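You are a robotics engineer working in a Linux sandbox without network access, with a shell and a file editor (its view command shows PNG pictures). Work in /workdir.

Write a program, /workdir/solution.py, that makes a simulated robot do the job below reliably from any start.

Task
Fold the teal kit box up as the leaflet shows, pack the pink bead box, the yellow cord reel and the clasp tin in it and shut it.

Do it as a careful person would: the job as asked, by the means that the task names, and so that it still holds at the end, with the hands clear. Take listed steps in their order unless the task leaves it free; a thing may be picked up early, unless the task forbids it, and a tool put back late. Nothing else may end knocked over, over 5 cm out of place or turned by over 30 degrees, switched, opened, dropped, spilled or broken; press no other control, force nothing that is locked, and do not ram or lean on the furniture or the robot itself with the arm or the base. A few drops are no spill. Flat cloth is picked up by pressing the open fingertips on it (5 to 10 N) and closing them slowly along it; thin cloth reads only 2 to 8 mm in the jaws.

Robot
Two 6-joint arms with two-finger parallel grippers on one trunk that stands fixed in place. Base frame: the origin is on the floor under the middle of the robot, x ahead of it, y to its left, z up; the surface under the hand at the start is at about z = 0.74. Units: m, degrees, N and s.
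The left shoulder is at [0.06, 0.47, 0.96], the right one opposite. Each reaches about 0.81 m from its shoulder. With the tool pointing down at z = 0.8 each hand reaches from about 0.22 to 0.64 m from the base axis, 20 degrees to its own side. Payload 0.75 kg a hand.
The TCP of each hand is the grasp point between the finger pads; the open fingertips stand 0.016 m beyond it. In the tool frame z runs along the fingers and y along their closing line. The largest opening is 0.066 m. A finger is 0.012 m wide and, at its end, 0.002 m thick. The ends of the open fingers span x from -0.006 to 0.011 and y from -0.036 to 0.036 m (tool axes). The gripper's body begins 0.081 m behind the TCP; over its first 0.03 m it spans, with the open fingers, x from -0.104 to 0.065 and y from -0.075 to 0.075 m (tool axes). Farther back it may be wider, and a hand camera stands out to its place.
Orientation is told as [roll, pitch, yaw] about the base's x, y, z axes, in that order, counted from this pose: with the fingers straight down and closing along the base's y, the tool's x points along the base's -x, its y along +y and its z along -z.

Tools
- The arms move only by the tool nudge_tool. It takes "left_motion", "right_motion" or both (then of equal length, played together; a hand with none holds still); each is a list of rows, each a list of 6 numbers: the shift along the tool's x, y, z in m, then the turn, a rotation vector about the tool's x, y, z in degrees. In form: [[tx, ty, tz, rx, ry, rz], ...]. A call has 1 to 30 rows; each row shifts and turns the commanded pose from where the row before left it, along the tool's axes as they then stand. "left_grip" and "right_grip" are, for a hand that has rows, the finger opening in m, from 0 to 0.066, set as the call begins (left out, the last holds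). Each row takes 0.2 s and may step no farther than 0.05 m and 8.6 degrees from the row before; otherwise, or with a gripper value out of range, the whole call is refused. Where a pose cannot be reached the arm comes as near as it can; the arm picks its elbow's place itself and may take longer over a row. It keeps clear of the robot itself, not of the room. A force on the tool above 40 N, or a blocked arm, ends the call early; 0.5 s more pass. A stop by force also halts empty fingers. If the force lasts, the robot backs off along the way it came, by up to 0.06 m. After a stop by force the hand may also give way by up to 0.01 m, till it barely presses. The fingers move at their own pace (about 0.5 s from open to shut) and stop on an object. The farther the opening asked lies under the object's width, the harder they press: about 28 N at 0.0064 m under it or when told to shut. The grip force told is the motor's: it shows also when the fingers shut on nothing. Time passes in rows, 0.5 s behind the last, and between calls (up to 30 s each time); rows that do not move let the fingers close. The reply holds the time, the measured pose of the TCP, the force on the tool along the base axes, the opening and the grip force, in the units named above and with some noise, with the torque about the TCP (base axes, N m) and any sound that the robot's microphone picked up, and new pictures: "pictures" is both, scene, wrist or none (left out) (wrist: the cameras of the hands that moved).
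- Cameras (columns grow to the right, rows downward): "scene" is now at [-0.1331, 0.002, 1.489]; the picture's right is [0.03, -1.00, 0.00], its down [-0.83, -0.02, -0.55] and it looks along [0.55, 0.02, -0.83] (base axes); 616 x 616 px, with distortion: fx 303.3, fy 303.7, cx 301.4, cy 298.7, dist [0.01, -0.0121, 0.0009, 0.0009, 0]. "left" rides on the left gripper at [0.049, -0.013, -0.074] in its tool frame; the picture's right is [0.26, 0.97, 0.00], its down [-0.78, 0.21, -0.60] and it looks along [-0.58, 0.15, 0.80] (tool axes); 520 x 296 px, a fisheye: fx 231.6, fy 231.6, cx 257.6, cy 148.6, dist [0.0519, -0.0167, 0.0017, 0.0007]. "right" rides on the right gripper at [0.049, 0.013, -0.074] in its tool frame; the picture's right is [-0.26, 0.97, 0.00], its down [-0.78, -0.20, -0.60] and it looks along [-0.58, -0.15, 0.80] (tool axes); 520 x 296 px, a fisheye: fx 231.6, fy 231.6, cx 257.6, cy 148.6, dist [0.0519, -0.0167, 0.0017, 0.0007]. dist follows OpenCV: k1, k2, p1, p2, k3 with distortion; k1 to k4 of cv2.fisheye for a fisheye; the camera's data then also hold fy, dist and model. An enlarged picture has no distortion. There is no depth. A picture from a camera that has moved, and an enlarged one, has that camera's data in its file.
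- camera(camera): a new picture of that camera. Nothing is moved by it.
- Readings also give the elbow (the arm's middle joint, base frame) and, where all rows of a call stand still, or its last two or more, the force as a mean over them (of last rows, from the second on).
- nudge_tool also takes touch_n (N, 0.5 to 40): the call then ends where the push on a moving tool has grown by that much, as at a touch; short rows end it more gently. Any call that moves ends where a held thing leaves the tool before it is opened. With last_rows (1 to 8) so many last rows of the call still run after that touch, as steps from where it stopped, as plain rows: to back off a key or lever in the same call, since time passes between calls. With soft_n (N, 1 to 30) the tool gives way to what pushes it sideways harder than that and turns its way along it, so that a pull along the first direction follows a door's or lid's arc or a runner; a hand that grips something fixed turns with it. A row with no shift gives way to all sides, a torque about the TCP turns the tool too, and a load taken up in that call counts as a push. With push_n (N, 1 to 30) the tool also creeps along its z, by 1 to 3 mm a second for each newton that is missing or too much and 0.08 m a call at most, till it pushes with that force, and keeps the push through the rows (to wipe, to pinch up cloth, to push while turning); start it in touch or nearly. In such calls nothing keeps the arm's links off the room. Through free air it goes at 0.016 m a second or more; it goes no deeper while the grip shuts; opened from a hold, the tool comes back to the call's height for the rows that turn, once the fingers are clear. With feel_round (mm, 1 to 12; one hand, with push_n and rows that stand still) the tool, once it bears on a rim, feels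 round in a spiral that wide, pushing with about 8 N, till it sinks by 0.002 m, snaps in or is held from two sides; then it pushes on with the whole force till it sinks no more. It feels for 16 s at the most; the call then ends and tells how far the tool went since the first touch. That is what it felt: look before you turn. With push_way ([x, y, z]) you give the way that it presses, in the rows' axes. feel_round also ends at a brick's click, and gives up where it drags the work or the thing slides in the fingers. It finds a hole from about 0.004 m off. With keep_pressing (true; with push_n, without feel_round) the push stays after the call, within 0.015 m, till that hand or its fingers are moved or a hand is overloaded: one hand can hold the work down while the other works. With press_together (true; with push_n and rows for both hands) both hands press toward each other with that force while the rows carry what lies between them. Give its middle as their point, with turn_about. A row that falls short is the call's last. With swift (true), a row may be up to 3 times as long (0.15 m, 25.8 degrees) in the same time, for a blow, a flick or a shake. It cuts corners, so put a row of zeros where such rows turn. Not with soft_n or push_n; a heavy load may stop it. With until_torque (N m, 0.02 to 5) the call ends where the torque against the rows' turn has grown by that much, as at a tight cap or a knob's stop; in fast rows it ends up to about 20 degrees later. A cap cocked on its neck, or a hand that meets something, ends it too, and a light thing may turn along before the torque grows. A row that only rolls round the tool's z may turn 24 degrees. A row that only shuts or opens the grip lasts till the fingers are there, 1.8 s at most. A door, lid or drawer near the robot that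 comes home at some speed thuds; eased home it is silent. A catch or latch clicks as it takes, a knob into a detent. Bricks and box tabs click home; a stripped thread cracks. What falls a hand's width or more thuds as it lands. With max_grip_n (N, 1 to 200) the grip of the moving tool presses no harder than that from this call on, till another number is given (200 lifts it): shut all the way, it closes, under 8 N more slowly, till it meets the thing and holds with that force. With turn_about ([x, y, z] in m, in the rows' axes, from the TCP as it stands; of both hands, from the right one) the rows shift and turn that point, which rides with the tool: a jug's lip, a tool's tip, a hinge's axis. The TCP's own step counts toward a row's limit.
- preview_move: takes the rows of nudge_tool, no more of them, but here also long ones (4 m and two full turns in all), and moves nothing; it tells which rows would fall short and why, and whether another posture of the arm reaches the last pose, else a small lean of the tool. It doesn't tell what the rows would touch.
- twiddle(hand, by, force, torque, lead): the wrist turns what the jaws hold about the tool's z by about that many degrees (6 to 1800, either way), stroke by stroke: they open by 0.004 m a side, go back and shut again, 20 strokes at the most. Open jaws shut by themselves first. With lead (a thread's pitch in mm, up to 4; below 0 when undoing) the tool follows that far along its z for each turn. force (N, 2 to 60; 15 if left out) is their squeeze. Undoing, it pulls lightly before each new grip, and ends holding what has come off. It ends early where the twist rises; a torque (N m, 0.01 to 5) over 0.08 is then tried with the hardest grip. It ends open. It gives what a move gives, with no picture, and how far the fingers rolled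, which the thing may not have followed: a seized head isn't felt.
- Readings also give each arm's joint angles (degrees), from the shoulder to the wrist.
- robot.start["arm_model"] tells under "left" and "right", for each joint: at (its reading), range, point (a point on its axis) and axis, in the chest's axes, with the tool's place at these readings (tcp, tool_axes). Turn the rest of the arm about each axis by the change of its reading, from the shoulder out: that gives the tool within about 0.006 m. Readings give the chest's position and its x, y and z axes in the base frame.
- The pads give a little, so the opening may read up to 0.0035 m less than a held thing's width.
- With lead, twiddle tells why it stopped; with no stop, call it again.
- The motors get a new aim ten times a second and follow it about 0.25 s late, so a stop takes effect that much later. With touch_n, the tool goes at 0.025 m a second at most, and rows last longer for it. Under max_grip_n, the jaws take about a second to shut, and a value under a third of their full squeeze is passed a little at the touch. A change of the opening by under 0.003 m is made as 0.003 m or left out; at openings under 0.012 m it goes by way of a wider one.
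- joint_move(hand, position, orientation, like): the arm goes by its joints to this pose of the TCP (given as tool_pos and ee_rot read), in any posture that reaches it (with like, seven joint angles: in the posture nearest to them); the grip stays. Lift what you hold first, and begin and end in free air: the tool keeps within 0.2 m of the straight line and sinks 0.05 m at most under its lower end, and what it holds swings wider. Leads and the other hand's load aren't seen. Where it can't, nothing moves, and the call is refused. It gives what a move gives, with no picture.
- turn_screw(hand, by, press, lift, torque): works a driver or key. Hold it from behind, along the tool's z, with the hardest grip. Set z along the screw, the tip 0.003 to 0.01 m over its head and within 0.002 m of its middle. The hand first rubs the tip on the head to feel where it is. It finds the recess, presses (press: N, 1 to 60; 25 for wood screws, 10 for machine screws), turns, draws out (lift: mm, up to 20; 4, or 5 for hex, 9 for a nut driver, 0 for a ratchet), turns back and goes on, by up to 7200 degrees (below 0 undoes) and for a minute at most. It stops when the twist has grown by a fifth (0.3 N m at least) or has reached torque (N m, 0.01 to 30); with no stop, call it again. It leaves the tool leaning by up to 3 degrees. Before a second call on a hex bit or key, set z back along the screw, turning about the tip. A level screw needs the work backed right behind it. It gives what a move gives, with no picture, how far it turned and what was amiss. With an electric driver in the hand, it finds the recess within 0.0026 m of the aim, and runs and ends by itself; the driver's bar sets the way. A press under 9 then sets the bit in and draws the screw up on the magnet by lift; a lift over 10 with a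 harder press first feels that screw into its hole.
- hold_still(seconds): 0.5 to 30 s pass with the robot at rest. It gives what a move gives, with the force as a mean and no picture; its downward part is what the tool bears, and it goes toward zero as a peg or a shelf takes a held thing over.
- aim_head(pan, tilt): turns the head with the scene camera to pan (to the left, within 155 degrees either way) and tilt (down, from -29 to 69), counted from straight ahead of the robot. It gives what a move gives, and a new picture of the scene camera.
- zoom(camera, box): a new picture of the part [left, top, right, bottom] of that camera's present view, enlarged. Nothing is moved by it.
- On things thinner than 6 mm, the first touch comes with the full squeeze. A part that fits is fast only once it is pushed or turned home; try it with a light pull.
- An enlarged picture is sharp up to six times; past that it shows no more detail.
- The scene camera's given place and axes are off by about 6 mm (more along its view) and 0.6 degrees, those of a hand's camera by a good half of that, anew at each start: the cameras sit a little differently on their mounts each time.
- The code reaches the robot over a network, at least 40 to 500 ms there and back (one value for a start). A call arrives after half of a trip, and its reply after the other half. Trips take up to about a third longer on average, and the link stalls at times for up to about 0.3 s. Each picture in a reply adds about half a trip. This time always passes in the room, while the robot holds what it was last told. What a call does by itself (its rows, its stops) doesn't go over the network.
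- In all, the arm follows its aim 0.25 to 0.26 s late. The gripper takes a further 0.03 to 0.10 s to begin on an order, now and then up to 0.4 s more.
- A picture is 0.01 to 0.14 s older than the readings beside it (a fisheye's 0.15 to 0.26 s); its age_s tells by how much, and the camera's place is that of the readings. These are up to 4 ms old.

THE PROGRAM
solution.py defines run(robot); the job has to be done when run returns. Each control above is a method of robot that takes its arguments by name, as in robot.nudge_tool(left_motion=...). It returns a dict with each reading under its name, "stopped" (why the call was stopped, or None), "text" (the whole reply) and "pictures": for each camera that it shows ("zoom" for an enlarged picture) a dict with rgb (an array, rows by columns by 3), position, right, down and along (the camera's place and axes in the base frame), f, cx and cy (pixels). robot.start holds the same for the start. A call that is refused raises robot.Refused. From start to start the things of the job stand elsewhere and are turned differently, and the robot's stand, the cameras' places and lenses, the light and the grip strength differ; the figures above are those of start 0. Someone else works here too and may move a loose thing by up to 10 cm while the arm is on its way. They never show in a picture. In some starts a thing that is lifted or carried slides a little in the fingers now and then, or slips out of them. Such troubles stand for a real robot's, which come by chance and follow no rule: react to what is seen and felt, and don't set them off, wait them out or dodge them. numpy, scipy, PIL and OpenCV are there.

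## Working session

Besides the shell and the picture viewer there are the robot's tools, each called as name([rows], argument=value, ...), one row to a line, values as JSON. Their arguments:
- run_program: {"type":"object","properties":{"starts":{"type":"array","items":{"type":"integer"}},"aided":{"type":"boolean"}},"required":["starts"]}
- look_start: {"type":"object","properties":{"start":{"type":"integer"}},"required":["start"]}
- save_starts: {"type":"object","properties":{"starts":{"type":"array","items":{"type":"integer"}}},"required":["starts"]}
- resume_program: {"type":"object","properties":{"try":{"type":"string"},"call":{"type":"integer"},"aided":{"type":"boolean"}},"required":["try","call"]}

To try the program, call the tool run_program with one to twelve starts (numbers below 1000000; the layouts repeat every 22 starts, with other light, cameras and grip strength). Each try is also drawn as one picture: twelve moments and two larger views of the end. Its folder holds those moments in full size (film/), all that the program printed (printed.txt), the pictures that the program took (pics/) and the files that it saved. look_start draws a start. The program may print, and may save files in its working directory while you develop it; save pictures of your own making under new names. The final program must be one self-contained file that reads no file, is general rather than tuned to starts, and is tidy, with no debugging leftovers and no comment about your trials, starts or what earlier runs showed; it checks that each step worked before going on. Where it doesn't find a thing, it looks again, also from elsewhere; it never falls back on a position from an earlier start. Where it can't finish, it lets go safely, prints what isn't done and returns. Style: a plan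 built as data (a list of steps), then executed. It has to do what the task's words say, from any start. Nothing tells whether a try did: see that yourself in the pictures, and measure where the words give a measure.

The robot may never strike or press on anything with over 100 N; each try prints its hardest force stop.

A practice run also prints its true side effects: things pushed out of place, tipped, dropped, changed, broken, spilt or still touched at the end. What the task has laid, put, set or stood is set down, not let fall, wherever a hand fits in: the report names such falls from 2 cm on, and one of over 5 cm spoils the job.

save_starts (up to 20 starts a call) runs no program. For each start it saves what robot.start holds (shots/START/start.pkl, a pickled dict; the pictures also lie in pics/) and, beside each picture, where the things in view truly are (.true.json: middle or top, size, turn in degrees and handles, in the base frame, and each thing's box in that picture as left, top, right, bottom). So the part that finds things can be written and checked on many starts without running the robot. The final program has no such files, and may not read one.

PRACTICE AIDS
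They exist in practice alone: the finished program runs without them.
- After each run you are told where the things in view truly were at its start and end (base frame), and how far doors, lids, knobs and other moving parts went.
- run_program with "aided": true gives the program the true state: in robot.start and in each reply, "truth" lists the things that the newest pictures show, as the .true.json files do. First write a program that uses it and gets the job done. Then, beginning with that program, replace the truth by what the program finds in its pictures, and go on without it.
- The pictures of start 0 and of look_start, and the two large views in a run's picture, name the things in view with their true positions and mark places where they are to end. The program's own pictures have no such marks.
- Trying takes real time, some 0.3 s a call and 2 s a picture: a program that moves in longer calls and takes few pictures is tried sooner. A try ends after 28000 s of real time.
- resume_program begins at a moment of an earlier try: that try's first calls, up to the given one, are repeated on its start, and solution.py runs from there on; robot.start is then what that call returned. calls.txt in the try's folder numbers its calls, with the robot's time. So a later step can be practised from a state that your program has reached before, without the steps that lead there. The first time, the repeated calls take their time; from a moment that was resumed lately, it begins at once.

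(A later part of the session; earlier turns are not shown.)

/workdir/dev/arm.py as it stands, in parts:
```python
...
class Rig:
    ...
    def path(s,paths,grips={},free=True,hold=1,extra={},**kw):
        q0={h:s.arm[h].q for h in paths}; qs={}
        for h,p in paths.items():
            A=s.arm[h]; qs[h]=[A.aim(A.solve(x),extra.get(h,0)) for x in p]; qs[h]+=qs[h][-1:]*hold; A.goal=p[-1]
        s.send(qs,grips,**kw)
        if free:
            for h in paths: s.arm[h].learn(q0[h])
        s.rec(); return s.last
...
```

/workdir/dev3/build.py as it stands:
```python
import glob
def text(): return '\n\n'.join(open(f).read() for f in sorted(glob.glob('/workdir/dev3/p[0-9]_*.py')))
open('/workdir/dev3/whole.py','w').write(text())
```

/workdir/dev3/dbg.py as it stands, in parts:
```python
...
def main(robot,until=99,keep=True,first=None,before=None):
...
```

```bash
cd /workdir && cat > solution.py <<'E'
import sys; sys.path.insert(0,'/workdir/dev3')
import dbg
def run(robot): dbg.main(robot)
E
python3 dev3/build.py && cat dev/s && cat dev3/p1_core.py dev3/p8_plan.py
```

```text
#!/usr/bin/env python3
# compact summary of run logs: dev/s <runprefix> [-v]
import sys,glob,re
for d in sorted(glob.glob('/workdir/runs/%s*'%sys.argv[1])):
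    try: L=open(d+'/log.txt').read().split('\n')
    except OSError: continue
    out=[]; cur=''; worst=0; base=None; end=''
    for l in L:
        if l.startswith('=== '):
            out.append(cur); m=re.match(r'=== (\S+)',l); cur=' |'+m[1]+':'; end=l[l.index('#'):]
        elif l.startswith('## trouble'): cur+=' !!'+l[l.index('):')+2:][:70]+'!!'
        elif l.startswith(('GAVE','CRASH')): cur+=' '+l[:300]
        elif l.startswith('    >'):
            t=l[6:]; cur+=' '+('clk' if 'click' in t else 'LEFT' if 'left the tool' in t else '<'+t.replace('the force on the tool passed its limit','force').replace('stopped in ','')[:42]+'>')
        elif l.startswith('   fits'): cur+=re.sub(r'\.\d*','',l[7:l.index('bounds')]).replace('  ',' ')
        elif l.startswith('   way'): cur+=' w'+l[7]
        elif l.startswith('   misfit'): cur+=' mf'+l[10:]
        elif l.startswith('   track failed'): cur+=' TF'
        elif l.startswith(('   look','   find','   cal')):
            m=re.search(r'err \[([^\]]*)\]',l)
            if m:
                e=[float(v) for v in m[1].split()]
                if l.startswith('   cal'): base=e; cur+=' e%.0f,%.0f'%tuple(e[:2])
                elif base and max(abs(a-b) for a,b in zip(e,base))>3: cur+=' E%.0f,%.0f,%.0f'%tuple(a-b for a,b in zip(e,base))
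            if l.startswith('   find') and base: cur+=' F'
            if '/' in l[:16] or '-v' in sys.argv:
                for n,a,b in re.findall(r'(\w+)=(-?\d+)(?:\((-?\d+)\))?',l):
                    if n in ('wt','iw') and not cur.startswith((' |2:',' |9:')): continue
                    cur+=' '+(b if b and abs(int(a)-int(b))<4 else f'{n}{a}({b})' if b else a+'?')
    Z={h:[float(l.split()[2][1:]) for l in L if l.startswith('   stroke '+h)] for h in 'lr'}; end+=' z'+'/'.join('%.1f'%sorted(z)[len(z)//2] for z in Z.values() if z)
    print(d.split('/')[-1],end+''.join(out+[cur]))
import contextlib
import functools
import itertools

import cv2
import numpy as np
from scipy import ndimage
from scipy.optimize import least_squares
from scipy.signal import fftconvolve
from scipy.spatial.transform import Rotation

TABLE = 740.0
UP = np.array([0.0, 0.0, 1.0])
DOWN_POSE = np.diag([-1.0, 1.0, -1.0])
FLANGE = np.array([[0.0, 0.0, 1.0], [0.0, 1.0, 0.0], [-1.0, 0.0, 0.0]])
UPPER_ARM, FOREARM, HAND = np.array([60.0, 0.0, 300.0]), 300.0, 200.0
JOINT_LOW = np.array([-170.0, -100.0, 6.0, -170.0, 8.0, -170.0])
JOINT_HIGH = np.array([170.0, 68.0, 175.0, 170.0, 123.0, 170.0])
STIFFNESS = np.array([2.6, 4.3, 4.2, 0.57, 1.4, 0.3])
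SAG = np.array([0.0, 3.3, 1.5, 4.0, 2.7, 0.0])
SLACK = np.array([0.0, 0.2, 0.05, 0.0, 0.0, 0.0])
FRICTION = np.array([0.17, 0.22, 0.2, 0.12, 0.2, 0.12])
FRICTION_GAIN = np.array([0.0, 0.53, 0.4, 0.0, 0.0, 0.0])
TIP_X, TIP_Z, OPEN = 4.0, 16.0, 66.0


class Trouble(Exception):
    """A step cannot go on as planned."""


def sin(deg):
    return np.sin(np.radians(deg))


def cos(deg):
    return np.cos(np.radians(deg))


def atan(y, x):
    return np.degrees(np.arctan2(y, x))


def unit(v):
    v = np.asarray(v, float)
    return v / np.linalg.norm(v)


def rx(deg):
    c, s = cos(deg), sin(deg)
    return np.array([[1, 0, 0], [0, c, -s], [0, s, c]])


def ry(deg):
    c, s = cos(deg), sin(deg)
    return np.array([[c, 0, s], [0, 1, 0], [-s, 0, c]])


def rz(deg):
    c, s = cos(deg), sin(deg)
    return np.array([[c, -s, 0], [s, c, 0], [0, 0, 1]])


def turn_of(vector):
    return Rotation.from_rotvec(vector, degrees=True).as_matrix()


def vector_of(matrix):
    return Rotation.from_matrix(matrix).as_rotvec(degrees=True)


def tool_axes(along, closing):
    z = unit(along)
    y = unit(closing - z * (closing @ z))
    return np.column_stack([np.cross(y, z), y, z])


def tip_pose(point, axes, side=0.0):
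    """The tool's pose that puts a fingertip, `side` mm along the closing line, at `point`."""
    return point - axes @ [TIP_X, side, TIP_Z], axes


def between(a, b, shift, turn):
    """Poses from a (left out) to b in steps of at most `shift` mm and `turn` degrees."""
    swing = vector_of(a[1].T @ b[1])
    n = int(max(np.linalg.norm(b[0] - a[0]) / shift, np.linalg.norm(swing) / turn)) + 1
    return [(a[0] + (b[0] - a[0]) * k / n, a[1] @ turn_of(swing * k / n)) for k in range(1, n + 1)]


def rows_along(poses):
    return [np.r_[a[1].T @ (b[0] - a[0]) / 1000, vector_of(a[1].T @ b[1])].tolist() for a, b in zip(poses, poses[1:])]


class Arm:
    """Kinematics of one arm, its calibration, and how its soft joints trail their command."""

    def __init__(self, name):
        self.name = name
        self.sign = 1.0 if name == "right" else -1.0
        self.shoulder = np.array([60.0, -470.0 * self.sign, 960.0])
        self.cal = np.zeros(24)  # errors of the joints' zeros, the camera's pose and the arm's pose; the joints' play
        self.way = np.zeros(6)
        self.bias = np.zeros(6)
        self.pressing = None

    def chain(self, q):
        upper = rz(self.sign * q[0]) @ ry(q[1])
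        fore = upper @ ry(q[2] - 90)
        rolled = fore @ rx(self.sign * q[3])
        hand = rolled @ ry(q[4]) @ rx(self.sign * q[5])
        elbow = self.shoulder + upper @ UPPER_ARM
        wrist = elbow + fore[:, 0] * FOREARM
        axes = [self.sign * UP, upper[:, 1], upper[:, 1], self.sign * fore[:, 0], rolled[:, 1], self.sign * hand[:, 0]]
        points = [self.shoulder, self.shoulder, elbow, wrist, wrist, wrist]
        return (wrist + hand[:, 0] * HAND, hand @ FLANGE), np.array(axes), np.array(points)

    def forward(self, q):
        return self.chain(q)[0]

    def inverse(self, pose):
        d = pose[0] - HAND * pose[1][:, 2] - self.shoulder
        span, upper = np.linalg.norm(d), np.linalg.norm(UPPER_ARM)
        if span >= upper + FOREARM:
            raise Trouble(f"a pose is out of the {self.name} arm's reach")
        heading, slope = atan(d[1], d[0]), atan(d[2], np.hypot(d[0], d[1]))
        rise = slope + np.degrees(np.arccos((upper**2 + span**2 - FOREARM**2) / (2 * upper * span)))
        fall = np.degrees(np.arccos((FOREARM**2 + span**2 - upper**2) / (2 * FOREARM * span))) - slope
        lean = atan(UPPER_ARM[2], UPPER_ARM[0]) - rise
        m = (rz(heading) @ ry(fall)).T @ pose[1] @ FLANGE.T
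        bend = np.degrees(np.arccos(np.clip(m[0, 0], -1, 1)))
        return np.array([self.sign * heading, lean, fall - lean + 90, self.sign * atan(m[1, 0], -m[2, 0]),
                         bend, self.sign * atan(m[0, 1], m[0, 2])])

    def read(self, reply):
        self.told = (1000 * np.array(reply[self.name + "_tool_pos"]),
                     Rotation.from_euler("xyz", reply[self.name + "_ee_rot"], degrees=True).as_matrix() @ DOWN_POSE)
        self.q = np.delete(reply[self.name + "_joint angles"], 2)
        self.force = np.array(reply[self.name + "_wrist_force"])
        self.opening = 1000 * reply[self.name + "_opening"]
        try:
            finer = self.inverse(self.told)
        except Trouble:
            return
        if abs(finer - self.q).max() < 2:
            self.q = finer

    def pose(self, q=None, cal=None):
        """Where the tool truly is at these joint readings."""
        cal = self.cal if cal is None else cal
        p, axes = self.forward((self.q if q is None else q) + cal[:6])
        tilt = turn_of(cal[15:18])
        return self.shoulder + cal[12:15] + tilt @ (p - self.shoulder), tilt @ axes

    def solve(self, pose):
        """The joint readings at which the tool truly has this pose."""
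        tilt = turn_of(self.cal[15:18])
        p = self.shoulder + (pose[0] - self.shoulder - self.cal[12:15]) @ tilt
        q = self.inverse((p, tilt.T @ pose[1])) - self.cal[:6]
        if (q < JOINT_LOW).any() or (q > JOINT_HIGH).any():
            raise Trouble(f"a pose lies beyond the {self.name} arm's joint limits")
        return q

    def tip(self, side=0.0):
        p, axes = self.pose()
        return p + axes @ [TIP_X, side, TIP_Z]

    def torques(self, q, force, offset=(0.0, 0.0, 0.0)):
        """Joint torques (N m) with which a point of the tool exerts a force."""
        (p, tool), axes, points = self.chain(q)
        return np.cross(axes, p + tool @ offset - points) @ force / 1000

    def aim(self, q, force=None):
        """The command that brings the joints to q, the fingertips pressing with `force`."""
        step = q - self.goal
        moved = abs(step) > 0.05
        self.way = np.where(moved, np.sign(step), self.way)
        self.goal = np.where(moved, q, self.goal)
        load = SAG * self.torques(q, UP, (0.0, 0.0, -0.7 * HAND))
        if force is not None:
            load += self.torques(q, force, (TIP_X, 0, TIP_Z)) / STIFFNESS
        return q + SLACK + load + self.way * (FRICTION + FRICTION_GAIN * abs(load)) + self.bias


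class Rig:
    """Both arms, moved through true poses (mm, base frame)."""

    def __init__(self, robot):
        self.robot = robot
        self.arms = {name: Arm(name) for name in ("left", "right")}
        self.squeezes = self.clicks = 0
        self.take(robot.start)
        for arm in self.arms.values():
            self.forget(arm)

    def take(self, reply):
        self.reply = reply
        self.squeezes += "would meet the robot's body" in reply["text"]
        self.clicks += sum(line.count("click") for line in reply["text"].splitlines() if line.startswith("heard"))
        for arm in self.arms.values():
            arm.read(reply)
        return reply

    @staticmethod
    def forget(arm):
        arm.goal, arm.way, arm.bias = arm.q.copy(), np.zeros(6), np.zeros(6)
        arm.command = arm.forward(arm.aim(arm.q, -arm.force[2] * UP))

    def travel(self, arm, pose):
        """A free move by the joints, after which the commanded pose is known exactly."""
        arm.goal, arm.bias, arm.pressing = arm.q.copy(), np.zeros(6), None
        q = arm.aim(arm.solve(pose))
        p, axes = arm.forward(q)
        angles = Rotation.from_matrix(axes @ DOWN_POSE).as_euler("xyz", degrees=True)
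        try:
            self.take(self.robot.joint_move(hand=arm.name, position=(p / 1000).tolist(), orientation=angles.tolist(),
                                            like=np.insert(q, 2, 0.0).tolist()))
        except self.robot.Refused as refusal:
            self.forget(arm)
            raise Trouble(str(refusal)) from refusal
        arm.command = p, axes
        if self.reply["stopped"]:
            self.forget(arm)
            raise Trouble(self.reply["stopped"])

    def send(self, arm, commands, grip=None, **options):
        """Plays commanded joint angles as rows; returns why it was stopped, if it was."""
        poses = [arm.command]
        for q in commands:
            poses += between(poses[-1], arm.forward(q), 48, 8.4)
        rows = rows_along(poses)
        if grip is not None:
            options[arm.name + "_grip"] = float(np.clip(grip, 0, OPEN)) / 1000
        for first in range(0, len(rows), 30):
            self.take(self.robot.nudge_tool(**{arm.name + "_motion": rows[first:first + 30]}, **options))
            if self.reply["stopped"]:
                self.forget(arm)
                return self.reply["stopped"]
            if "out of reach" in self.reply["text"]:
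                self.forget(arm)
                return "the arm fell short of a pose"
        arm.command = poses[-1]

    def move(self, arm, poses, step=20.0, turn=7.0, force=None, rest=1, laden=False, **options):
        """Leads the tool through true poses, in rows of `step` mm and `turn` degrees."""
        path = [arm.pose(arm.goal)]
        for pose in poses:
            path += between(path[-1], pose, step, turn)
        joints = [arm.solve(pose) for pose in path[1:]]
        arm.pressing = None if force is None else (joints[-1], force)
        for _ in range(3):
            commands = [arm.aim(q, force) for q in joints]
            stop = self.send(arm, commands + commands[-1:] * rest, **options)
            if not stop:
                return
            if laden or "left the tool" not in stop:
                break
            for other in self.arms.values():
                if other is not arm and other.pressing:
                    self.forget(other)
                    self.send(other, [other.aim(*other.pressing)] * 2)
            joints = joints[int(np.argmin([np.linalg.norm(q - arm.q) for q in joints])):]
            if force is None and arm.opening > 50:
                self.travel(arm, arm.pose(joints[0]))
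        raise Trouble(stop)

    def slide(self, paths, push):
        """Leads both tools along their paths together, each pressing down on what it drags."""
        commands, ends = {}, {arm: arm.tip() + path[-1][0] - path[0][0] for arm, path in paths.items()}
        for arm, path in paths.items():
            force = push * (0.3 * unit(path[-1][0] - path[0][0]) - UP)
            commands[arm] = [arm.forward(arm.aim(arm.solve(pose), force)) for pose in path[1:] + path[-1:] * 2]
        for _ in range(3):
            rows = {arm.name + "_motion": rows_along([arm.command] + poses) for arm, poses in commands.items()}
            if self.take(self.robot.nudge_tool(**rows))["stopped"]:
                raise Trouble(self.reply["stopped"])
            for arm in paths:
                arm.command = place, axes = commands[arm][-1]
                behind = np.clip(ends[arm] - arm.tip(), -10, 10) * [1, 1, 0]
                commands[arm] = [(place + part * behind, axes) for part in (0.5, 1, 1)]

    def settle(self, arm, pose, **options):
        """Goes to a pose and trims away what the joints' friction and give leave."""
        self.move(arm, [pose], **options)
        target = arm.solve(pose)
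        for _ in range(2):
            now = arm.pose()
            if np.linalg.norm((now[0] - pose[0]) * [1, 1, 0.6]) < 1.2 and np.linalg.norm(vector_of(now[1].T @ pose[1])) < 0.6:
                break
            error = target - arm.q
            arm.bias += error * np.where(error * arm.way > 0, 0.9, 0.3)
            arm.goal = arm.q.copy()
            self.send(arm, [arm.aim(target, options.get("force"))] * 2)
# What each step achieves, the function that does and checks it, and that function's arguments.
PLAN = [
    ("find and measure the blank", calibrate, ()),
    ("clear the work area", clear, ()),
    ("loosen the inner wall", crease, ("inner wall", "front_arm", (0, 139.5), INNER, 13, 160, 30)),
    ("fold the far side up", crease, ("far side", "front_arm", (HALF, 50), SIDE, 58)),
    ("fold the near side up", crease, ("near side", "front_arm", (-HALF, 50), SIDE, 76)),
    ("set the far side upright", set_far_side, ()),
    ("fold the front ears in", fold_ears, ("front", "front_arm", "back_arm", -110, 25)),
    ("fold the back ears in", fold_ears, ("back", "back_arm", "front_arm", 120, 15)),
    ("check that the work area is clear", clear, ()),
    ("fold the front wall up and lock the inner wall", roll_front, ()),
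    ("fold the far wing up", crease, ("far wing", "back_arm", (82, -236), WING, 87.5, 161.5)),
    ("fold the near wing up", crease, ("near wing", "back_arm", (-82, -236), WING, 87.5, 161.5)),
    ("fold the flap up", crease, ("flap", "back_arm", (0, -303), FLAP, 65, 135)),
    ("fold the back wall up", raise_back, ()),
    *((f"pack the {name}", pack, (name,)) for name in ITEMS),
    ("shut the lid", shut, ()),
]
ATTEMPTS = 4


def carry_out(job, title, step, arguments):
    """Does one step, starting afresh from a new look at the box when it goes wrong; tells whether it worked."""
    for attempt in range(ATTEMPTS):
        try:
            if attempt and step is not calibrate:
                job.find_box()
            step(job, *arguments)
            print("done:", title)
            return True
        except Trouble as trouble:
            print(f"trouble ({title}): {trouble}")
            job.let_go()
    return False


def run(robot):
    job = Job(robot)
    for index, step in enumerate(PLAN):
        if not carry_out(job, *step):
            print("not done:", "; ".join(title for title, _, _ in PLAN[index:]))
            return
```

run_program(starts=[22,24,31,34,35,36,39,41,42,23,29,25], aided=true)

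```text
start 22: the program ran to its end; ended at 1424 s after 1036 calls; force stops 1, the hardest at 40 N; side effects: none; picture: runs/094_start22/film.png
truly, at the start (base frame, m): teal kit box middle [0.422, 0.07, 0.741], turned 150.0 degrees; pink bead box middle [0.323, 0.322, 0.75], turned -119.0 degrees; teal kit box inside top [0.421, 0.068, 0.743], turned 150.0 degrees; yellow cord reel middle [0.531, 0.311, 0.75], turned -78.0 degrees; clasp tin middle [0.506, -0.431, 0.749], turned 104.0 degrees; teal kit box back wall middle [0.366, -0.028, 0.741], turned to -0.0 degrees (shut 90.0, open 0.0); teal kit box lid middle [0.312, -0.122, 0.741], turned to -0.0 degrees (shut 90.0, open 0.0); teal kit box left lid wing middle [0.399, -0.176, 0.741], turned to 0.0 degrees (shut 90.0, open 0.0); teal kit box left back ear middle [0.464, -0.084, 0.741], turned to 0.0 degrees (shut 90.0, open 0.0); teal kit box right lid wing middle [0.221, -0.074, 0.741], turned to 0.0 degrees (shut 90.0, open 0.0); teal kit box right back ear middle [0.268, 0.029, 0.741], turned to 0.0 degrees (shut 90.0, open 0.0); teal kit box lid flap middle [0.26, -0.212, 0.741], turned to 0.0 degrees (shut 90.0, open 0.0); teal kit box left side middle [0.52, 0.013, 0.741], turned to -0.0 degrees (shut 90.0, open 0.0); teal kit box right side middle [0.324, 0.126, 0.741], turned to 0.0 degrees (shut 90.0, open 0.0); teal kit box right front ear middle [0.38, 0.224, 0.741], turned to -0.0 degrees (shut 90.0, open 0.0); teal kit box wall top middle [0.494, 0.194, 0.741], turned to -0.0 degrees (shut 90.0, open 0.0)
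truly, at the end (base frame, m): teal kit box middle [0.396, 0.062, 0.741], turned -178.0 degrees; teal kit box inside top [0.396, 0.06, 0.743], turned -178.0 degrees; yellow cord reel middle [0.437, 0.073, 0.753], turned -65.0 degrees; teal kit box wall top middle [0.394, 0.146, 0.794], turned to 91.8 degrees (shut 90.0, open 0.0); teal kit box right front ear middle [0.337, 0.144, 0.768], turned to 89.6 degrees (shut 90.0, open 0.0); teal kit box front wall middle [0.394, 0.149, 0.768], turned to 89.5 degrees (shut 90.0, open 0.0); teal kit box inner wall middle [0.394, 0.142, 0.768], turned to 87.4 degrees (shut 90.0, open 0.0); teal kit box lid flap middle [0.394, 0.137, 0.766], turned to 85.2 degrees (shut 90.0, open 0.0); wooden rod middle [0.475, 0.83, 0.825], turned -90.0 degrees; resin bangle middle [0.53, -0.83, 0.889], turned 0.0 degrees
truly, parts that move: teal kit box back wall turns from 90 (shut) to 0 (open) degrees: -0 at the start, -0.7 to 90.5 on the way, 87.7 at the end; teal kit box lid turns from 90 (shut) to 0 (open) degrees: -0 at the start, -1.7 to 94.6 on the way, 94.6 at the end; teal kit box left lid wing turns from 90 (shut) to 0 (open) degrees: 0 at the start, 0 to 161.9 on the way, 88.1 at the end; teal kit box left back ear turns from 90 (shut) to 0 (open) degrees: 0 at the start, -28.3 to 164.6 on the way, 89.5 at the end; teal kit box right lid wing turns from 90 (shut) to 0 (open) degrees: 0 at the start, 0 to 159.6 on the way, 89.1 at the end; teal kit box right back ear turns from 90 (shut) to 0 (open) degrees: 0 at the start, -9.4 to 166.6 on the way, 89.5 at the end; teal kit box lid flap turns from 90 (shut) to 0 (open) degrees: 0 at the start, 0 to 127.3 on the way, 85.2 at the end; teal kit box left side turns from 90 (shut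) to 0 (open) degrees: -0 at the start, -0 to 149 on the way, 89.7 at the end

start 24: the program ran to its end; ended at 1473 s after 977 calls; force stops 1, the hardest at 40 N; side effects: none; picture: runs/094_start24/film.png
truly, at the start (base frame, m): teal kit box middle [0.38, 0.095, 0.741], turned 177.0 degrees; pink bead box middle [0.36, 0.435, 0.75], turned 171.0 degrees; teal kit box inside top [0.38, 0.094, 0.743], turned 177.0 degrees; yellow cord reel middle [0.619, 0.251, 0.75], turned 124.0 degrees; clasp tin middle [0.365, -0.405, 0.749], turned -60.0 degrees; teal kit box right back ear middle [0.26, -0.01, 0.741], turned to 0.0 degrees (shut 90.0, open 0.0); teal kit box back wall middle [0.373, -0.018, 0.741], turned to -0.0 degrees (shut 90.0, open 0.0); teal kit box right lid wing middle [0.265, -0.123, 0.741], turned to 0.0 degrees (shut 90.0, open 0.0); teal kit box right side middle [0.267, 0.102, 0.741], turned to -0.0 degrees (shut 90.0, open 0.0); teal kit box lid middle [0.367, -0.125, 0.741], turned to 0.0 degrees (shut 90.0, open 0.0); teal kit box inner wall middle [0.389, 0.268, 0.741], turned to -0.0 degrees (shut 90.0, open 0.0); teal kit box wall top middle [0.388, 0.238, 0.741], turned to -0.0 degrees (shut 90.0, open 0.0); teal kit box left back ear middle [0.486, -0.023, 0.741], turned to 0.0 degrees (shut 90.0, open 0.0); teal kit box front wall middle [0.386, 0.209, 0.741], turned to -0.0 degrees (shut 90.0, open 0.0); teal kit box left lid wing middle [0.469, -0.135, 0.741], turned to 0.0 degrees (shut 90.0, open 0.0); teal kit box lid flap middle [0.361, -0.229, 0.741], turned to 0.0 degrees (shut 90.0, open 0.0)
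truly, at the end (base frame, m): teal kit box middle [0.391, 0.067, 0.741], turned -179.0 degrees; yellow cord reel middle [0.433, 0.076, 0.753], turned 155.0 degrees; resin bangle middle [0.53, -0.73, 0.889], turned 0.0 degrees; teal kit box wall top middle [0.39, 0.15, 0.794], turned to 91.9 degrees (shut 90.0, open 0.0); teal kit box right front ear middle [0.333, 0.149, 0.768], turned to 89.6 degrees (shut 90.0, open 0.0); teal kit box front wall middle [0.39, 0.153, 0.768], turned to 89.5 degrees (shut 90.0, open 0.0); teal kit box inner wall middle [0.39, 0.146, 0.768], turned to 87.4 degrees (shut 90.0, open 0.0); teal kit box lid flap middle [0.39, 0.142, 0.766], turned to 85.2 degrees (shut 90.0, open 0.0); teal kit box left front ear middle [0.447, 0.151, 0.768], turned to 89.6 degrees (shut 90.0, open 0.0)
truly, parts that move: teal kit box right back ear turns from 90 (shut) to 0 (open) degrees: 0 at the start, -6.7 to 165.9 on the way, 89.5 at the end; teal kit box back wall turns from 90 (shut) to 0 (open) degrees: -0 at the start, -0.5 to 90.5 on the way, 87.7 at the end; teal kit box right lid wing turns from 90 (shut) to 0 (open) degrees: 0 at the start, 0 to 159.5 on the way, 88.1 at the end; teal kit box right side turns from 90 (shut) to 0 (open) degrees: -0 at the start, -0 to 138 on the way, 89.7 at the end; teal kit box lid turns from 90 (shut) to 0 (open) degrees: 0 at the start, -1.5 to 94.6 on the way, 94.6 at the end; teal kit box inner wall turns from 90 (shut) to 0 (open) degrees: -0 at the start, -0 to 103.2 on the way, 87.4 at the end; teal kit box wall top turns from 90 (shut) to 0 (open) degrees: -0 at the start, -0 to 97.9 on the way, 91.9 at the end; teal kit box left back ear turns from 90 (shut) to 0 (open) degrees: 0 at the start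, -40.4 to 164 on the way, 89.5 at the end

start 31: the program ran to its end; ended at 1392 s after 1013 calls; force stops 4, the hardest at 46 N; side effects: none; picture: runs/094_start31/film.png
truly, at the start (base frame, m): teal kit box middle [0.358, 0.136, 0.741], turned 160.0 degrees; pink bead box middle [0.442, 0.38, 0.75], turned -107.0 degrees; teal kit box inside top [0.357, 0.134, 0.743], turned 160.0 degrees; yellow cord reel middle [0.628, 0.377, 0.75], turned 67.0 degrees; clasp tin middle [0.415, -0.223, 0.749], turned -19.0 degrees; teal kit box back wall middle [0.318, 0.029, 0.741], turned to -0.0 degrees (shut 90.0, open 0.0); teal kit box lid middle [0.28, -0.072, 0.741], turned to 0.0 degrees (shut 90.0, open 0.0); teal kit box right back ear middle [0.212, 0.07, 0.741], turned to 0.0 degrees (shut 90.0, open 0.0); teal kit box right lid wing middle [0.183, -0.039, 0.741], turned to 0.0 degrees (shut 90.0, open 0.0); teal kit box left back ear middle [0.424, -0.009, 0.741], turned to 0.0 degrees (shut 90.0, open 0.0); teal kit box left lid wing middle [0.375, -0.111, 0.741], turned to 0.0 degrees (shut 90.0, open 0.0); teal kit box lid flap middle [0.244, -0.169, 0.741], turned to 0.0 degrees (shut 90.0, open 0.0); teal kit box right side middle [0.252, 0.175, 0.741], turned to -0.0 degrees (shut 90.0, open 0.0); teal kit box left side middle [0.464, 0.096, 0.741], turned to -0.0 degrees (shut 90.0, open 0.0); teal kit box inner wall middle [0.418, 0.297, 0.741], turned to -0.0 degrees (shut 90.0, open 0.0); teal kit box wall top middle [0.408, 0.27, 0.741], turned to -0.0 degrees (shut 90.0, open 0.0)
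truly, at the end (base frame, m): teal kit box middle [0.385, 0.063, 0.741], turned 180.0 degrees; yellow cord reel middle [0.429, 0.074, 0.753], turned -3.0 degrees; resin bangle middle [0.48, -0.68, 0.889], turned 0.0 degrees; teal kit box wall top middle [0.385, 0.147, 0.794], turned to 92.6 degrees (shut 90.0, open 0.0); teal kit box right front ear middle [0.328, 0.147, 0.768], turned to 89.6 degrees (shut 90.0, open 0.0); resin bangle middle [0.48, -0.82, 0.889], turned 0.0 degrees; teal kit box front wall middle [0.385, 0.15, 0.768], turned to 89.5 degrees (shut 90.0, open 0.0); teal kit box inner wall middle [0.385, 0.143, 0.768], turned to 86.6 degrees (shut 90.0, open 0.0); teal kit box lid flap middle [0.385, 0.138, 0.766], turned to 85.2 degrees (shut 90.0, open 0.0)
truly, parts that move: teal kit box back wall turns from 90 (shut) to 0 (open) degrees: -0 at the start, -0.7 to 90.5 on the way, 87.7 at the end; teal kit box lid turns from 90 (shut) to 0 (open) degrees: 0 at the start, -1.5 to 94.6 on the way, 94.6 at the end; teal kit box right back ear turns from 90 (shut) to 0 (open) degrees: 0 at the start, -9.4 to 167.2 on the way, 89.5 at the end; teal kit box right lid wing turns from 90 (shut) to 0 (open) degrees: 0 at the start, 0 to 159.3 on the way, 88.6 at the end; teal kit box left back ear turns from 90 (shut) to 0 (open) degrees: 0 at the start, -37 to 165.4 on the way, 89.5 at the end; teal kit box left lid wing turns from 90 (shut) to 0 (open) degrees: 0 at the start, 0 to 160.9 on the way, 88.1 at the end; teal kit box lid flap turns from 90 (shut) to 0 (open) degrees: 0 at the start, 0 to 132.7 on the way, 85.2 at the end; teal kit box right side turns from 90 (shut) to 0 (open) degrees: -0 at the start, -0 to 141.4 on the way, 89.9 at the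 end

start 34: the program ran to its end; ended at 143 s after 109 calls; force stops 0; side effects: none; picture: runs/094_start34/film.png
truly, at the start (base frame, m): teal kit box middle [0.396, -0.041, 0.741], turned 175.0 degrees; pink bead box middle [0.558, 0.284, 0.75], turned -122.0 degrees; teal kit box inside top [0.395, -0.043, 0.743], turned 175.0 degrees; yellow cord reel middle [0.307, 0.268, 0.75], turned -45.0 degrees; clasp tin middle [0.39, -0.469, 0.749], turned 48.0 degrees; teal kit box back wall middle [0.386, -0.154, 0.741], turned to -0.0 degrees (shut 90.0, open 0.0); teal kit box lid middle [0.376, -0.261, 0.741], turned to 0.0 degrees (shut 90.0, open 0.0); teal kit box right back ear middle [0.273, -0.143, 0.741], turned to 0.0 degrees (shut 90.0, open 0.0); teal kit box left back ear middle [0.498, -0.163, 0.741], turned to 0.0 degrees (shut 90.0, open 0.0); teal kit box right lid wing middle [0.274, -0.256, 0.741], turned to 0.0 degrees (shut 90.0, open 0.0); teal kit box left lid wing middle [0.478, -0.274, 0.741], turned to 0.0 degrees (shut 90.0, open 0.0); teal kit box right side middle [0.283, -0.031, 0.741], turned to -0.0 degrees (shut 90.0, open 0.0); teal kit box left side middle [0.508, -0.051, 0.741], turned to -0.0 degrees (shut 90.0, open 0.0); teal kit box lid flap middle [0.367, -0.364, 0.741], turned to 0.0 degrees (shut 90.0, open 0.0); leaflet middle [0.656, -0.157, 0.873], turned -91.0 degrees; teal kit box right front ear middle [0.293, 0.081, 0.741], turned to -0.0 degrees (shut 90.0, open 0.0)
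truly, at the end (base frame, m): teal kit box middle [0.396, -0.041, 0.741], turned 175.0 degrees; pink bead box middle [0.539, 0.379, 0.75], turned -125.0 degrees; teal kit box inside top [0.395, -0.043, 0.743], turned 175.0 degrees; yellow cord reel middle [0.307, 0.268, 0.75], turned -45.0 degrees; clasp tin middle [0.39, -0.469, 0.749], turned 48.0 degrees; teal kit box lid flap middle [0.367, -0.364, 0.741], turned to 0.0 degrees (shut 90.0, open 0.0); teal kit box lid middle [0.376, -0.261, 0.741], turned to 0.0 degrees (shut 90.0, open 0.0); teal kit box right lid wing middle [0.274, -0.256, 0.741], turned to 0.0 degrees (shut 90.0, open 0.0); teal kit box left lid wing middle [0.478, -0.274, 0.741], turned to 0.0 degrees (shut 90.0, open 0.0); wooden rod middle [0.425, 0.78, 0.825], turned -90.0 degrees; wooden rod middle [0.425, 0.825, 0.825], turned -90.0 degrees; teal kit box back wall middle [0.386, -0.154, 0.741], turned to -0.0 degrees (shut 90.0, open 0.0); teal kit box right back ear middle [0.273, -0.143, 0.741], turned to 0.0 degrees (shut 90.0, open 0.0); teal kit box left back ear middle [0.498, -0.163, 0.741], turned to 0.0 degrees (shut 90.0, open 0.0); teal kit box inner wall middle [0.411, 0.131, 0.741], turned to -0.0 degrees (shut 90.0, open 0.0); rod stand middle [0.425, 0.825, 0.753], turned -90.0 degrees
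truly, parts that move: teal kit box back wall turns from 90 (shut) to 0 (open) degrees: -0 at the start, -0 to -0 on the way, -0 at the end; teal kit box lid turns from 90 (shut) to 0 (open) degrees: 0 at the start, 0 to 0 on the way, 0 at the end; teal kit box right back ear turns from 90 (shut) to 0 (open) degrees: 0 at the start, 0 to 0 on the way, 0 at the end; teal kit box left back ear turns from 90 (shut) to 0 (open) degrees: 0 at the start, 0 to 0 on the way, 0 at the end; teal kit box right lid wing turns from 90 (shut) to 0 (open) degrees: 0 at the start, 0 to 0 on the way, 0 at the end; teal kit box left lid wing turns from 90 (shut) to 0 (open) degrees: 0 at the start, 0 to 0 on the way, 0 at the end; teal kit box right side turns from 90 (shut) to 0 (open) degrees: -0 at the start, -0 to -0 on the way, -0 at the end; teal kit box left side turns from 90 (shut) to 0 (open) degrees: -0 at the start, -0 to -0 on the way, -0 at the end

start 35: the program ran to its end; ended at 1481 s after 868 calls; force stops 0; side effects: none; picture: runs/094_start35/film.png
truly, at the start (base frame, m): teal kit box middle [0.414, 0.115, 0.741], turned 174.0 degrees; pink bead box middle [0.323, 0.427, 0.75], turned -92.0 degrees; teal kit box inside top [0.414, 0.114, 0.743], turned 174.0 degrees; yellow cord reel middle [0.602, 0.328, 0.75], turned -23.0 degrees; clasp tin middle [0.599, -0.318, 0.749], turned -133.0 degrees; teal kit box inner wall middle [0.433, 0.287, 0.741], turned to -0.0 degrees (shut 90.0, open 0.0); teal kit box wall top middle [0.429, 0.258, 0.741], turned to -0.0 degrees (shut 90.0, open 0.0); teal kit box front wall middle [0.426, 0.228, 0.741], turned to -0.0 degrees (shut 90.0, open 0.0); teal kit box right front ear middle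 [0.314, 0.239, 0.741], turned to -0.0 degrees (shut 90.0, open 0.0); teal kit box left front ear middle [0.538, 0.215, 0.741], turned to -0.0 degrees (shut 90.0, open 0.0); teal kit box right lid wing middle [0.288, -0.097, 0.741], turned to 0.0 degrees (shut 90.0, open 0.0); teal kit box right back ear middle [0.289, 0.016, 0.741], turned to 0.0 degrees (shut 90.0, open 0.0); teal kit box lid middle [0.39, -0.105, 0.741], turned to 0.0 degrees (shut 90.0, open 0.0); teal kit box back wall middle [0.402, 0.003, 0.741], turned to -0.0 degrees (shut 90.0, open 0.0); teal kit box right side middle [0.301, 0.128, 0.741], turned to -0.0 degrees (shut 90.0, open 0.0); teal kit box lid flap middle [0.379, -0.208, 0.741], turned to 0.0 degrees (shut 90.0, open 0.0)
truly, at the end (base frame, m): teal kit box middle [0.387, 0.069, 0.741], turned -180.0 degrees; teal kit box inside top [0.387, 0.068, 0.743], turned -180.0 degrees; yellow cord reel middle [0.429, 0.079, 0.753], turned -14.0 degrees; resin bangle middle [0.53, -0.68, 0.889], turned 0.0 degrees; teal kit box wall top middle [0.386, 0.153, 0.794], turned to 92.7 degrees (shut 90.0, open 0.0); teal kit box right front ear middle [0.329, 0.153, 0.768], turned to 89.6 degrees (shut 90.0, open 0.0); teal kit box front wall middle [0.386, 0.156, 0.768], turned to 89.5 degrees (shut 90.0, open 0.0); teal kit box inner wall middle [0.386, 0.149, 0.768], turned to 86.5 degrees (shut 90.0, open 0.0); teal kit box lid flap middle [0.386, 0.144, 0.766], turned to 85.2 degrees (shut 90.0, open 0.0); resin bangle middle [0.53, -0.82, 0.889], turned 0.0 degrees
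truly, parts that move: teal kit box inner wall turns from 90 (shut) to 0 (open) degrees: -0 at the start, -0 to 110.9 on the way, 86.5 at the end; teal kit box wall top turns from 90 (shut) to 0 (open) degrees: -0 at the start, -0.3 to 97.9 on the way, 92.7 at the end; teal kit box front wall turns from 90 (shut) to 0 (open) degrees: -0 at the start, -0.2 to 90.7 on the way, 89.5 at the end; teal kit box right front ear turns from 90 (shut) to 0 (open) degrees: -0 at the start, -18.7 to 166 on the way, 89.6 at the end; teal kit box left front ear turns from 90 (shut) to 0 (open) degrees: -0 at the start, -28.5 to 166.6 on the way, 89.6 at the end; teal kit box right lid wing turns from 90 (shut) to 0 (open) degrees: 0 at the start, 0 to 160 on the way, 88.1 at the end; teal kit box right back ear turns from 90 (shut) to 0 (open) degrees: 0 at the start, -18.9 to 165 on the way, 89.5 at the end; teal kit box lid turns from 90 (shut) to 0 (open) degrees: 0 at the start, -1.5 to 94.5 on the way, 94.5 at the end

start 36: the program ran to its end; ended at 1442 s after 1035 calls; force stops 0; side effects: none; picture: runs/094_start36/film.png
truly, at the start (base frame, m): teal kit box middle [0.46, 0.003, 0.741], turned -176.0 degrees; pink bead box middle [0.471, 0.276, 0.75], turned 37.0 degrees; teal kit box inside top [0.46, 0.001, 0.743], turned -176.0 degrees; yellow cord reel middle [0.478, 0.402, 0.75], turned -57.0 degrees; clasp tin middle [0.425, -0.452, 0.749], turned -38.0 degrees; teal kit box right back ear middle [0.354, -0.117, 0.741], turned to 0.0 degrees (shut 90.0, open 0.0); teal kit box right side middle [0.347, -0.005, 0.741], turned to -0.0 degrees (shut 90.0, open 0.0); teal kit box back wall middle [0.467, -0.111, 0.741], turned to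 -0.0 degrees (shut 90.0, open 0.0); teal kit box right lid wing middle [0.372, -0.228, 0.741], turned to 0.0 degrees (shut 90.0, open 0.0); teal kit box right front ear middle [0.34, 0.108, 0.741], turned to -0.0 degrees (shut 90.0, open 0.0); teal kit box lid middle [0.474, -0.218, 0.741], turned to 0.0 degrees (shut 90.0, open 0.0); teal kit box inner wall middle [0.449, 0.175, 0.741], turned to -0.0 degrees (shut 90.0, open 0.0); teal kit box wall top middle [0.451, 0.145, 0.741], turned to -0.0 degrees (shut 90.0, open 0.0); teal kit box front wall middle [0.453, 0.116, 0.741], turned to -0.0 degrees (shut 90.0, open 0.0); teal kit box left back ear middle [0.58, -0.103, 0.741], turned to 0.0 degrees (shut 90.0, open 0.0); teal kit box left side middle [0.573, 0.01, 0.741], turned to -0.0 degrees (shut 90.0, open 0.0)
truly, at the end (base frame, m): teal kit box middle [0.407, 0.066, 0.741], turned -179.0 degrees; teal kit box inside top [0.407, 0.064, 0.743], turned -179.0 degrees; yellow cord reel middle [0.447, 0.076, 0.753], turned -44.0 degrees; teal kit box wall top middle [0.405, 0.149, 0.795], turned to 90.2 degrees (shut 90.0, open 0.0); teal kit box right front ear middle [0.348, 0.148, 0.768], turned to 89.6 degrees (shut 90.0, open 0.0); teal kit box front wall middle [0.405, 0.153, 0.768], turned to 89.5 degrees (shut 90.0, open 0.0); teal kit box inner wall middle [0.405, 0.146, 0.768], turned to 89.0 degrees (shut 90.0, open 0.0); teal kit box lid flap middle [0.405, 0.141, 0.766], turned to 85.4 degrees (shut 90.0, open 0.0); resin bangle middle [0.58, -0.78, 0.889], turned 0.0 degrees
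truly, parts that move: teal kit box right back ear turns from 90 (shut) to 0 (open) degrees: 0 at the start, -6.4 to 166.8 on the way, 89.6 at the end; teal kit box right side turns from 90 (shut) to 0 (open) degrees: -0 at the start, -0 to 138.7 on the way, 89.6 at the end; teal kit box back wall turns from 90 (shut) to 0 (open) degrees: -0 at the start, -0.7 to 90.5 on the way, 87.7 at the end; teal kit box right lid wing turns from 90 (shut) to 0 (open) degrees: 0 at the start, 0 to 158.5 on the way, 89.1 at the end; teal kit box right front ear turns from 90 (shut) to 0 (open) degrees: -0 at the start, -6.4 to 168 on the way, 89.6 at the end; teal kit box lid turns from 90 (shut) to 0 (open) degrees: 0 at the start, -1.7 to 94.4 on the way, 94.4 at the end; teal kit box inner wall turns from 90 (shut) to 0 (open) degrees: -0 at the start, -0.1 to 111.4 on the way, 89 at the end; teal kit box wall top turns from 90 (shut) to 0 (open) degrees: -0 at the start, -0 to 98.1 on the way, 90.2 at the end

start 39: the program ran to its end; ended at 1566 s after 891 calls; force stops 0; side effects: none; picture: runs/094_start39/film.png
truly, at the start (base frame, m): teal kit box middle [0.412, -0.098, 0.741], turned 175.0 degrees; pink bead box middle [0.556, 0.135, 0.75], turned 0.0 degrees; teal kit box inside top [0.412, -0.1, 0.743], turned 175.0 degrees; yellow cord reel middle [0.486, 0.297, 0.75], turned 177.0 degrees; clasp tin middle [0.529, -0.469, 0.749], turned -178.0 degrees; teal kit box back wall middle [0.403, -0.211, 0.741], turned to -0.0 degrees (shut 90.0, open 0.0); teal kit box right back ear middle [0.29, -0.201, 0.741], turned to 0.0 degrees (shut 90.0, open 0.0); teal kit box right front ear middle [0.309, 0.024, 0.741], turned to -0.0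 degrees (shut 90.0, open 0.0); teal kit box wall top middle [0.424, 0.045, 0.741], turned to -0.0 degrees (shut 90.0, open 0.0); teal kit box inner wall middle [0.426, 0.074, 0.741], turned to -0.0 degrees (shut 90.0, open 0.0); teal kit box front wall middle [0.421, 0.015, 0.741], turned to -0.0 degrees (shut 90.0, open 0.0); teal kit box lid middle [0.394, -0.318, 0.741], turned to 0.0 degrees (shut 90.0, open 0.0); teal kit box right lid wing middle [0.291, -0.313, 0.741], turned to 0.0 degrees (shut 90.0, open 0.0); teal kit box right side middle [0.299, -0.089, 0.741], turned to -0.0 degrees (shut 90.0, open 0.0); teal kit box left back ear middle [0.515, -0.219, 0.741], turned to 0.0 degrees (shut 90.0, open 0.0); teal kit box left lid wing middle [0.496, -0.33, 0.741], turned to 0.0 degrees (shut 90.0, open 0.0)
truly, at the end (base frame, m): teal kit box middle [0.39, 0.063, 0.741], turned 180.0 degrees; teal kit box inside top [0.39, 0.062, 0.743], turned 180.0 degrees; yellow cord reel middle [0.434, 0.073, 0.753], turned -172.0 degrees; wooden rod middle [0.475, 0.78, 0.825], turned -90.0 degrees; teal kit box wall top middle [0.391, 0.147, 0.794], turned to 91.4 degrees (shut 90.0, open 0.0); teal kit box right front ear middle [0.333, 0.147, 0.768], turned to 89.6 degrees (shut 90.0, open 0.0); teal kit box front wall middle [0.391, 0.15, 0.768], turned to 89.5 degrees (shut 90.0, open 0.0); teal kit box inner wall middle [0.391, 0.143, 0.768], turned to 87.9 degrees (shut 90.0, open 0.0); teal kit box lid flap middle [0.391, 0.138, 0.766], turned to 85.2 degrees (shut 90.0, open 0.0); wooden rod middle [0.475, 0.825, 0.825], turned -90.0 degrees
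truly, parts that move: teal kit box back wall turns from 90 (shut) to 0 (open) degrees: -0 at the start, -0.8 to 90.5 on the way, 87.8 at the end; teal kit box right back ear turns from 90 (shut) to 0 (open) degrees: 0 at the start, -12.3 to 166.7 on the way, 89.5 at the end; teal kit box right front ear turns from 90 (shut) to 0 (open) degrees: -0 at the start, -12.1 to 165.4 on the way, 89.6 at the end; teal kit box wall top turns from 90 (shut) to 0 (open) degrees: -0 at the start, -0 to 97.9 on the way, 91.4 at the end; teal kit box inner wall turns from 90 (shut) to 0 (open) degrees: -0 at the start, -0 to 109.5 on the way, 87.9 at the end; teal kit box front wall turns from 90 (shut) to 0 (open) degrees: -0 at the start, -0.3 to 91.2 on the way, 89.5 at the end; teal kit box lid turns from 90 (shut) to 0 (open) degrees: 0 at the start, -1.4 to 94.6 on the way, 94.6 at the end; teal kit box right lid wing turns from 90 (shut) to 0 (open) degrees: 0 at the start, 0 to 160 on the way, 89.6 at the end

start 41: the program ran to its end; ended at 1729 s after 1167 calls; force stops 0; side effects: none; picture: runs/094_start41/film.png
truly, at the start (base frame, m): teal kit box middle [0.316, 0.027, 0.741], turned 148.0 degrees; pink bead box middle [0.469, 0.272, 0.75], turned 26.0 degrees; teal kit box inside top [0.315, 0.025, 0.743], turned 148.0 degrees; yellow cord reel middle [0.544, 0.19, 0.75], turned 179.0 degrees; clasp tin middle [0.366, -0.345, 0.749], turned -89.0 degrees; teal kit box inner wall middle [0.406, 0.174, 0.741], turned to -0.0 degrees (shut 90.0, open 0.0); teal kit box wall top middle [0.391, 0.149, 0.741], turned to -0.0 degrees (shut 90.0, open 0.0); teal kit box front wall middle [0.375, 0.123, 0.741], turned to -0.0 degrees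 (shut 90.0, open 0.0); teal kit box right front ear middle [0.279, 0.182, 0.741], turned to -0.0 degrees (shut 90.0, open 0.0); teal kit box left front ear middle [0.471, 0.064, 0.741], turned to -0.0 degrees (shut 90.0, open 0.0); teal kit box right side middle [0.22, 0.086, 0.741], turned to 0.0 degrees (shut 90.0, open 0.0); teal kit box back wall middle [0.257, -0.07, 0.741], turned to -0.0 degrees (shut 90.0, open 0.0); teal kit box left side middle [0.412, -0.032, 0.741], turned to -0.0 degrees (shut 90.0, open 0.0); teal kit box left back ear middle [0.353, -0.128, 0.741], turned to 0.0 degrees (shut 90.0, open 0.0); teal kit box lid middle [0.2, -0.162, 0.741], turned to -0.0 degrees (shut 90.0, open 0.0); teal kit box right back ear middle [0.161, -0.01, 0.741], turned to 0.0 degrees (shut 90.0, open 0.0)
truly, at the end (base frame, m): teal kit box middle [0.387, 0.063, 0.741], turned 179.0 degrees; teal kit box inside top [0.387, 0.061, 0.743], turned 179.0 degrees; yellow cord reel middle [0.427, 0.075, 0.753], turned -171.0 degrees; teal kit box wall top middle [0.388, 0.147, 0.794], turned to 91.5 degrees (shut 90.0, open 0.0); resin bangle middle [0.43, -0.83, 0.889], turned 0.0 degrees; teal kit box right front ear middle [0.331, 0.147, 0.768], turned to 89.6 degrees (shut 90.0, open 0.0); teal kit box front wall middle [0.388, 0.15, 0.768], turned to 89.5 degrees (shut 90.0, open 0.0); wooden rod middle [0.375, 0.83, 0.825], turned -90.0 degrees; teal kit box inner wall middle [0.388, 0.143, 0.768], turned to 87.8 degrees (shut 90.0, open 0.0); teal kit box lid flap middle [0.388, 0.138, 0.766], turned to 85.6 degrees (shut 90.0, open 0.0); wooden rod middle [0.375, 0.875, 0.825], turned -90.0 degrees
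truly, parts that move: teal kit box inner wall turns from 90 (shut) to 0 (open) degrees: -0 at the start, -0 to 102.6 on the way, 87.8 at the end; teal kit box wall top turns from 90 (shut) to 0 (open) degrees: -0 at the start, -1.8 to 98 on the way, 91.5 at the end; teal kit box front wall turns from 90 (shut) to 0 (open) degrees: -0 at the start, -0.6 to 91 on the way, 89.5 at the end; teal kit box right front ear turns from 90 (shut) to 0 (open) degrees: -0 at the start, -9.9 to 167.9 on the way, 89.6 at the end; teal kit box left front ear turns from 90 (shut) to 0 (open) degrees: -0 at the start, -39.6 to 163.4 on the way, 89.6 at the end; teal kit box right side turns from 90 (shut) to 0 (open) degrees: 0 at the start, 0 to 140.2 on the way, 89.6 at the end; teal kit box back wall turns from 90 (shut) to 0 (open) degrees: -0 at the start, -0.7 to 90.5 on the way, 88.1 at the end; teal kit box left side turns from 90 (shut) to 0 (open) degrees: -0 at the start, -0 to 152.1 on the way, 89.6 at the end

start 42: the program ran to its end; ended at 1364 s after 1046 calls; force stops 1, the hardest at 45 N; side effects: none; picture: runs/094_start42/film.png
truly, at the start (base frame, m): teal kit box middle [0.459, 0.112, 0.741], turned 179.0 degrees; pink bead box middle [0.312, 0.377, 0.75], turned 144.0 degrees; teal kit box inside top [0.459, 0.11, 0.743], turned 179.0 degrees; yellow cord reel middle [0.618, 0.348, 0.75], turned 151.0 degrees; clasp tin middle [0.494, -0.376, 0.749], turned 155.0 degrees; teal kit box right lid wing middle [0.35, -0.11, 0.741], turned to 0.0 degrees (shut 90.0, open 0.0); teal kit box right back ear middle [0.343, 0.002, 0.741], turned to 0.0 degrees (shut 90.0, open 0.0); teal kit box lid middle [0.453, -0.109, 0.741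], turned to 0.0 degrees (shut 90.0, open 0.0); teal kit box right front ear middle [0.349, 0.227, 0.741], turned to -0.0 degrees (shut 90.0, open 0.0); teal kit box back wall middle [0.456, -0.001, 0.741], turned to -0.0 degrees (shut 90.0, open 0.0); teal kit box front wall middle [0.462, 0.225, 0.741], turned to -0.0 degrees (shut 90.0, open 0.0); teal kit box right side middle [0.346, 0.115, 0.741], turned to -0.0 degrees (shut 90.0, open 0.0); teal kit box wall top middle [0.462, 0.255, 0.741], turned to -0.0 degrees (shut 90.0, open 0.0); teal kit box lid flap middle [0.45, -0.213, 0.741], turned to 0.0 degrees (shut 90.0, open 0.0); teal kit box inner wall middle [0.463, 0.284, 0.741], turned to -0.0 degrees (shut 90.0, open 0.0); teal kit box left lid wing middle [0.555, -0.115, 0.741], turned to 0.0 degrees (shut 90.0, open 0.0)
truly, at the end (base frame, m): teal kit box middle [0.394, 0.059, 0.741], turned 180.0 degrees; teal kit box inside top [0.394, 0.058, 0.743], turned 180.0 degrees; yellow cord reel middle [0.44, 0.071, 0.753], turned 161.0 degrees; teal kit box wall top middle [0.395, 0.143, 0.794], turned to 94.1 degrees (shut 90.0, open 0.0); resin bangle middle [0.53, -0.78, 0.889], turned 0.0 degrees; teal kit box right front ear middle [0.338, 0.143, 0.768], turned to 89.6 degrees (shut 90.0, open 0.0); teal kit box front wall middle [0.395, 0.146, 0.768], turned to 89.5 degrees (shut 90.0, open 0.0); teal kit box inner wall middle [0.395, 0.139, 0.768], turned to 85.2 degrees (shut 90.0, open 0.0); teal kit box lid flap middle [0.395, 0.135, 0.766], turned to 85.3 degrees (shut 90.0, open 0.0)
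truly, parts that move: teal kit box right lid wing turns from 90 (shut) to 0 (open) degrees: 0 at the start, 0 to 158.8 on the way, 88.1 at the end; teal kit box right back ear turns from 90 (shut) to 0 (open) degrees: 0 at the start, -6.2 to 166.3 on the way, 89.5 at the end; teal kit box lid turns from 90 (shut) to 0 (open) degrees: 0 at the start, -1.4 to 94.5 on the way, 94.5 at the end; teal kit box right front ear turns from 90 (shut) to 0 (open) degrees: -0 at the start, -6.2 to 166.5 on the way, 89.6 at the end; teal kit box back wall turns from 90 (shut) to 0 (open) degrees: -0 at the start, -0.7 to 90.5 on the way, 87.7 at the end; teal kit box front wall turns from 90 (shut) to 0 (open) degrees: -0 at the start, -0.2 to 90.6 on the way, 89.5 at the end; teal kit box right side turns from 90 (shut) to 0 (open) degrees: -0 at the start, -0 to 139.1 on the way, 90.3 at the end; teal kit box wall top turns from 90 (shut) to 0 (open) degrees: -0 at the start, -0.7 to 98.1 on the way, 94.1 at the end

start 23: the program ran to its end; ended at 1199 s after 817 calls; force stops 0; side effects: none; picture: runs/094_start23/film.png
truly, at the start (base frame, m): teal kit box middle [0.351, -0.028, 0.741], turned -12.0 degrees; pink bead box middle [0.333, 0.405, 0.75], turned -164.0 degrees; teal kit box inside top [0.351, -0.026, 0.743], turned -12.0 degrees; yellow cord reel middle [0.632, 0.269, 0.75], turned -134.0 degrees; clasp tin middle [0.389, -0.368, 0.749], turned 93.0 degrees; teal kit box lid middle [0.395, 0.189, 0.741], turned to 0.0 degrees (shut 90.0, open 0.0); teal kit box left lid wing middle [0.295, 0.213, 0.741], turned to 0.0 degrees (shut 90.0, open 0.0); teal kit box lid flap middle [0.416, 0.29, 0.741], turned to 0.0 degrees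 (shut 90.0, open 0.0); teal kit box front wall middle [0.328, -0.139, 0.741], turned to -0.0 degrees (shut 90.0, open 0.0); teal kit box back wall middle [0.374, 0.083, 0.741], turned to -0.0 degrees (shut 90.0, open 0.0); teal kit box wall top middle [0.322, -0.168, 0.741], turned to -0.0 degrees (shut 90.0, open 0.0); teal kit box right lid wing middle [0.496, 0.172, 0.741], turned to 0.0 degrees (shut 90.0, open 0.0); teal kit box left back ear middle [0.263, 0.105, 0.741], turned to 0.0 degrees (shut 90.0, open 0.0); teal kit box inner wall middle [0.316, -0.197, 0.741], turned to -0.0 degrees (shut 90.0, open 0.0); teal kit box right front ear middle [0.439, -0.161, 0.741], turned to -0.0 degrees (shut 90.0, open 0.0); teal kit box right side middle [0.462, -0.051, 0.741], turned to -0.0 degrees (shut 90.0, open 0.0)
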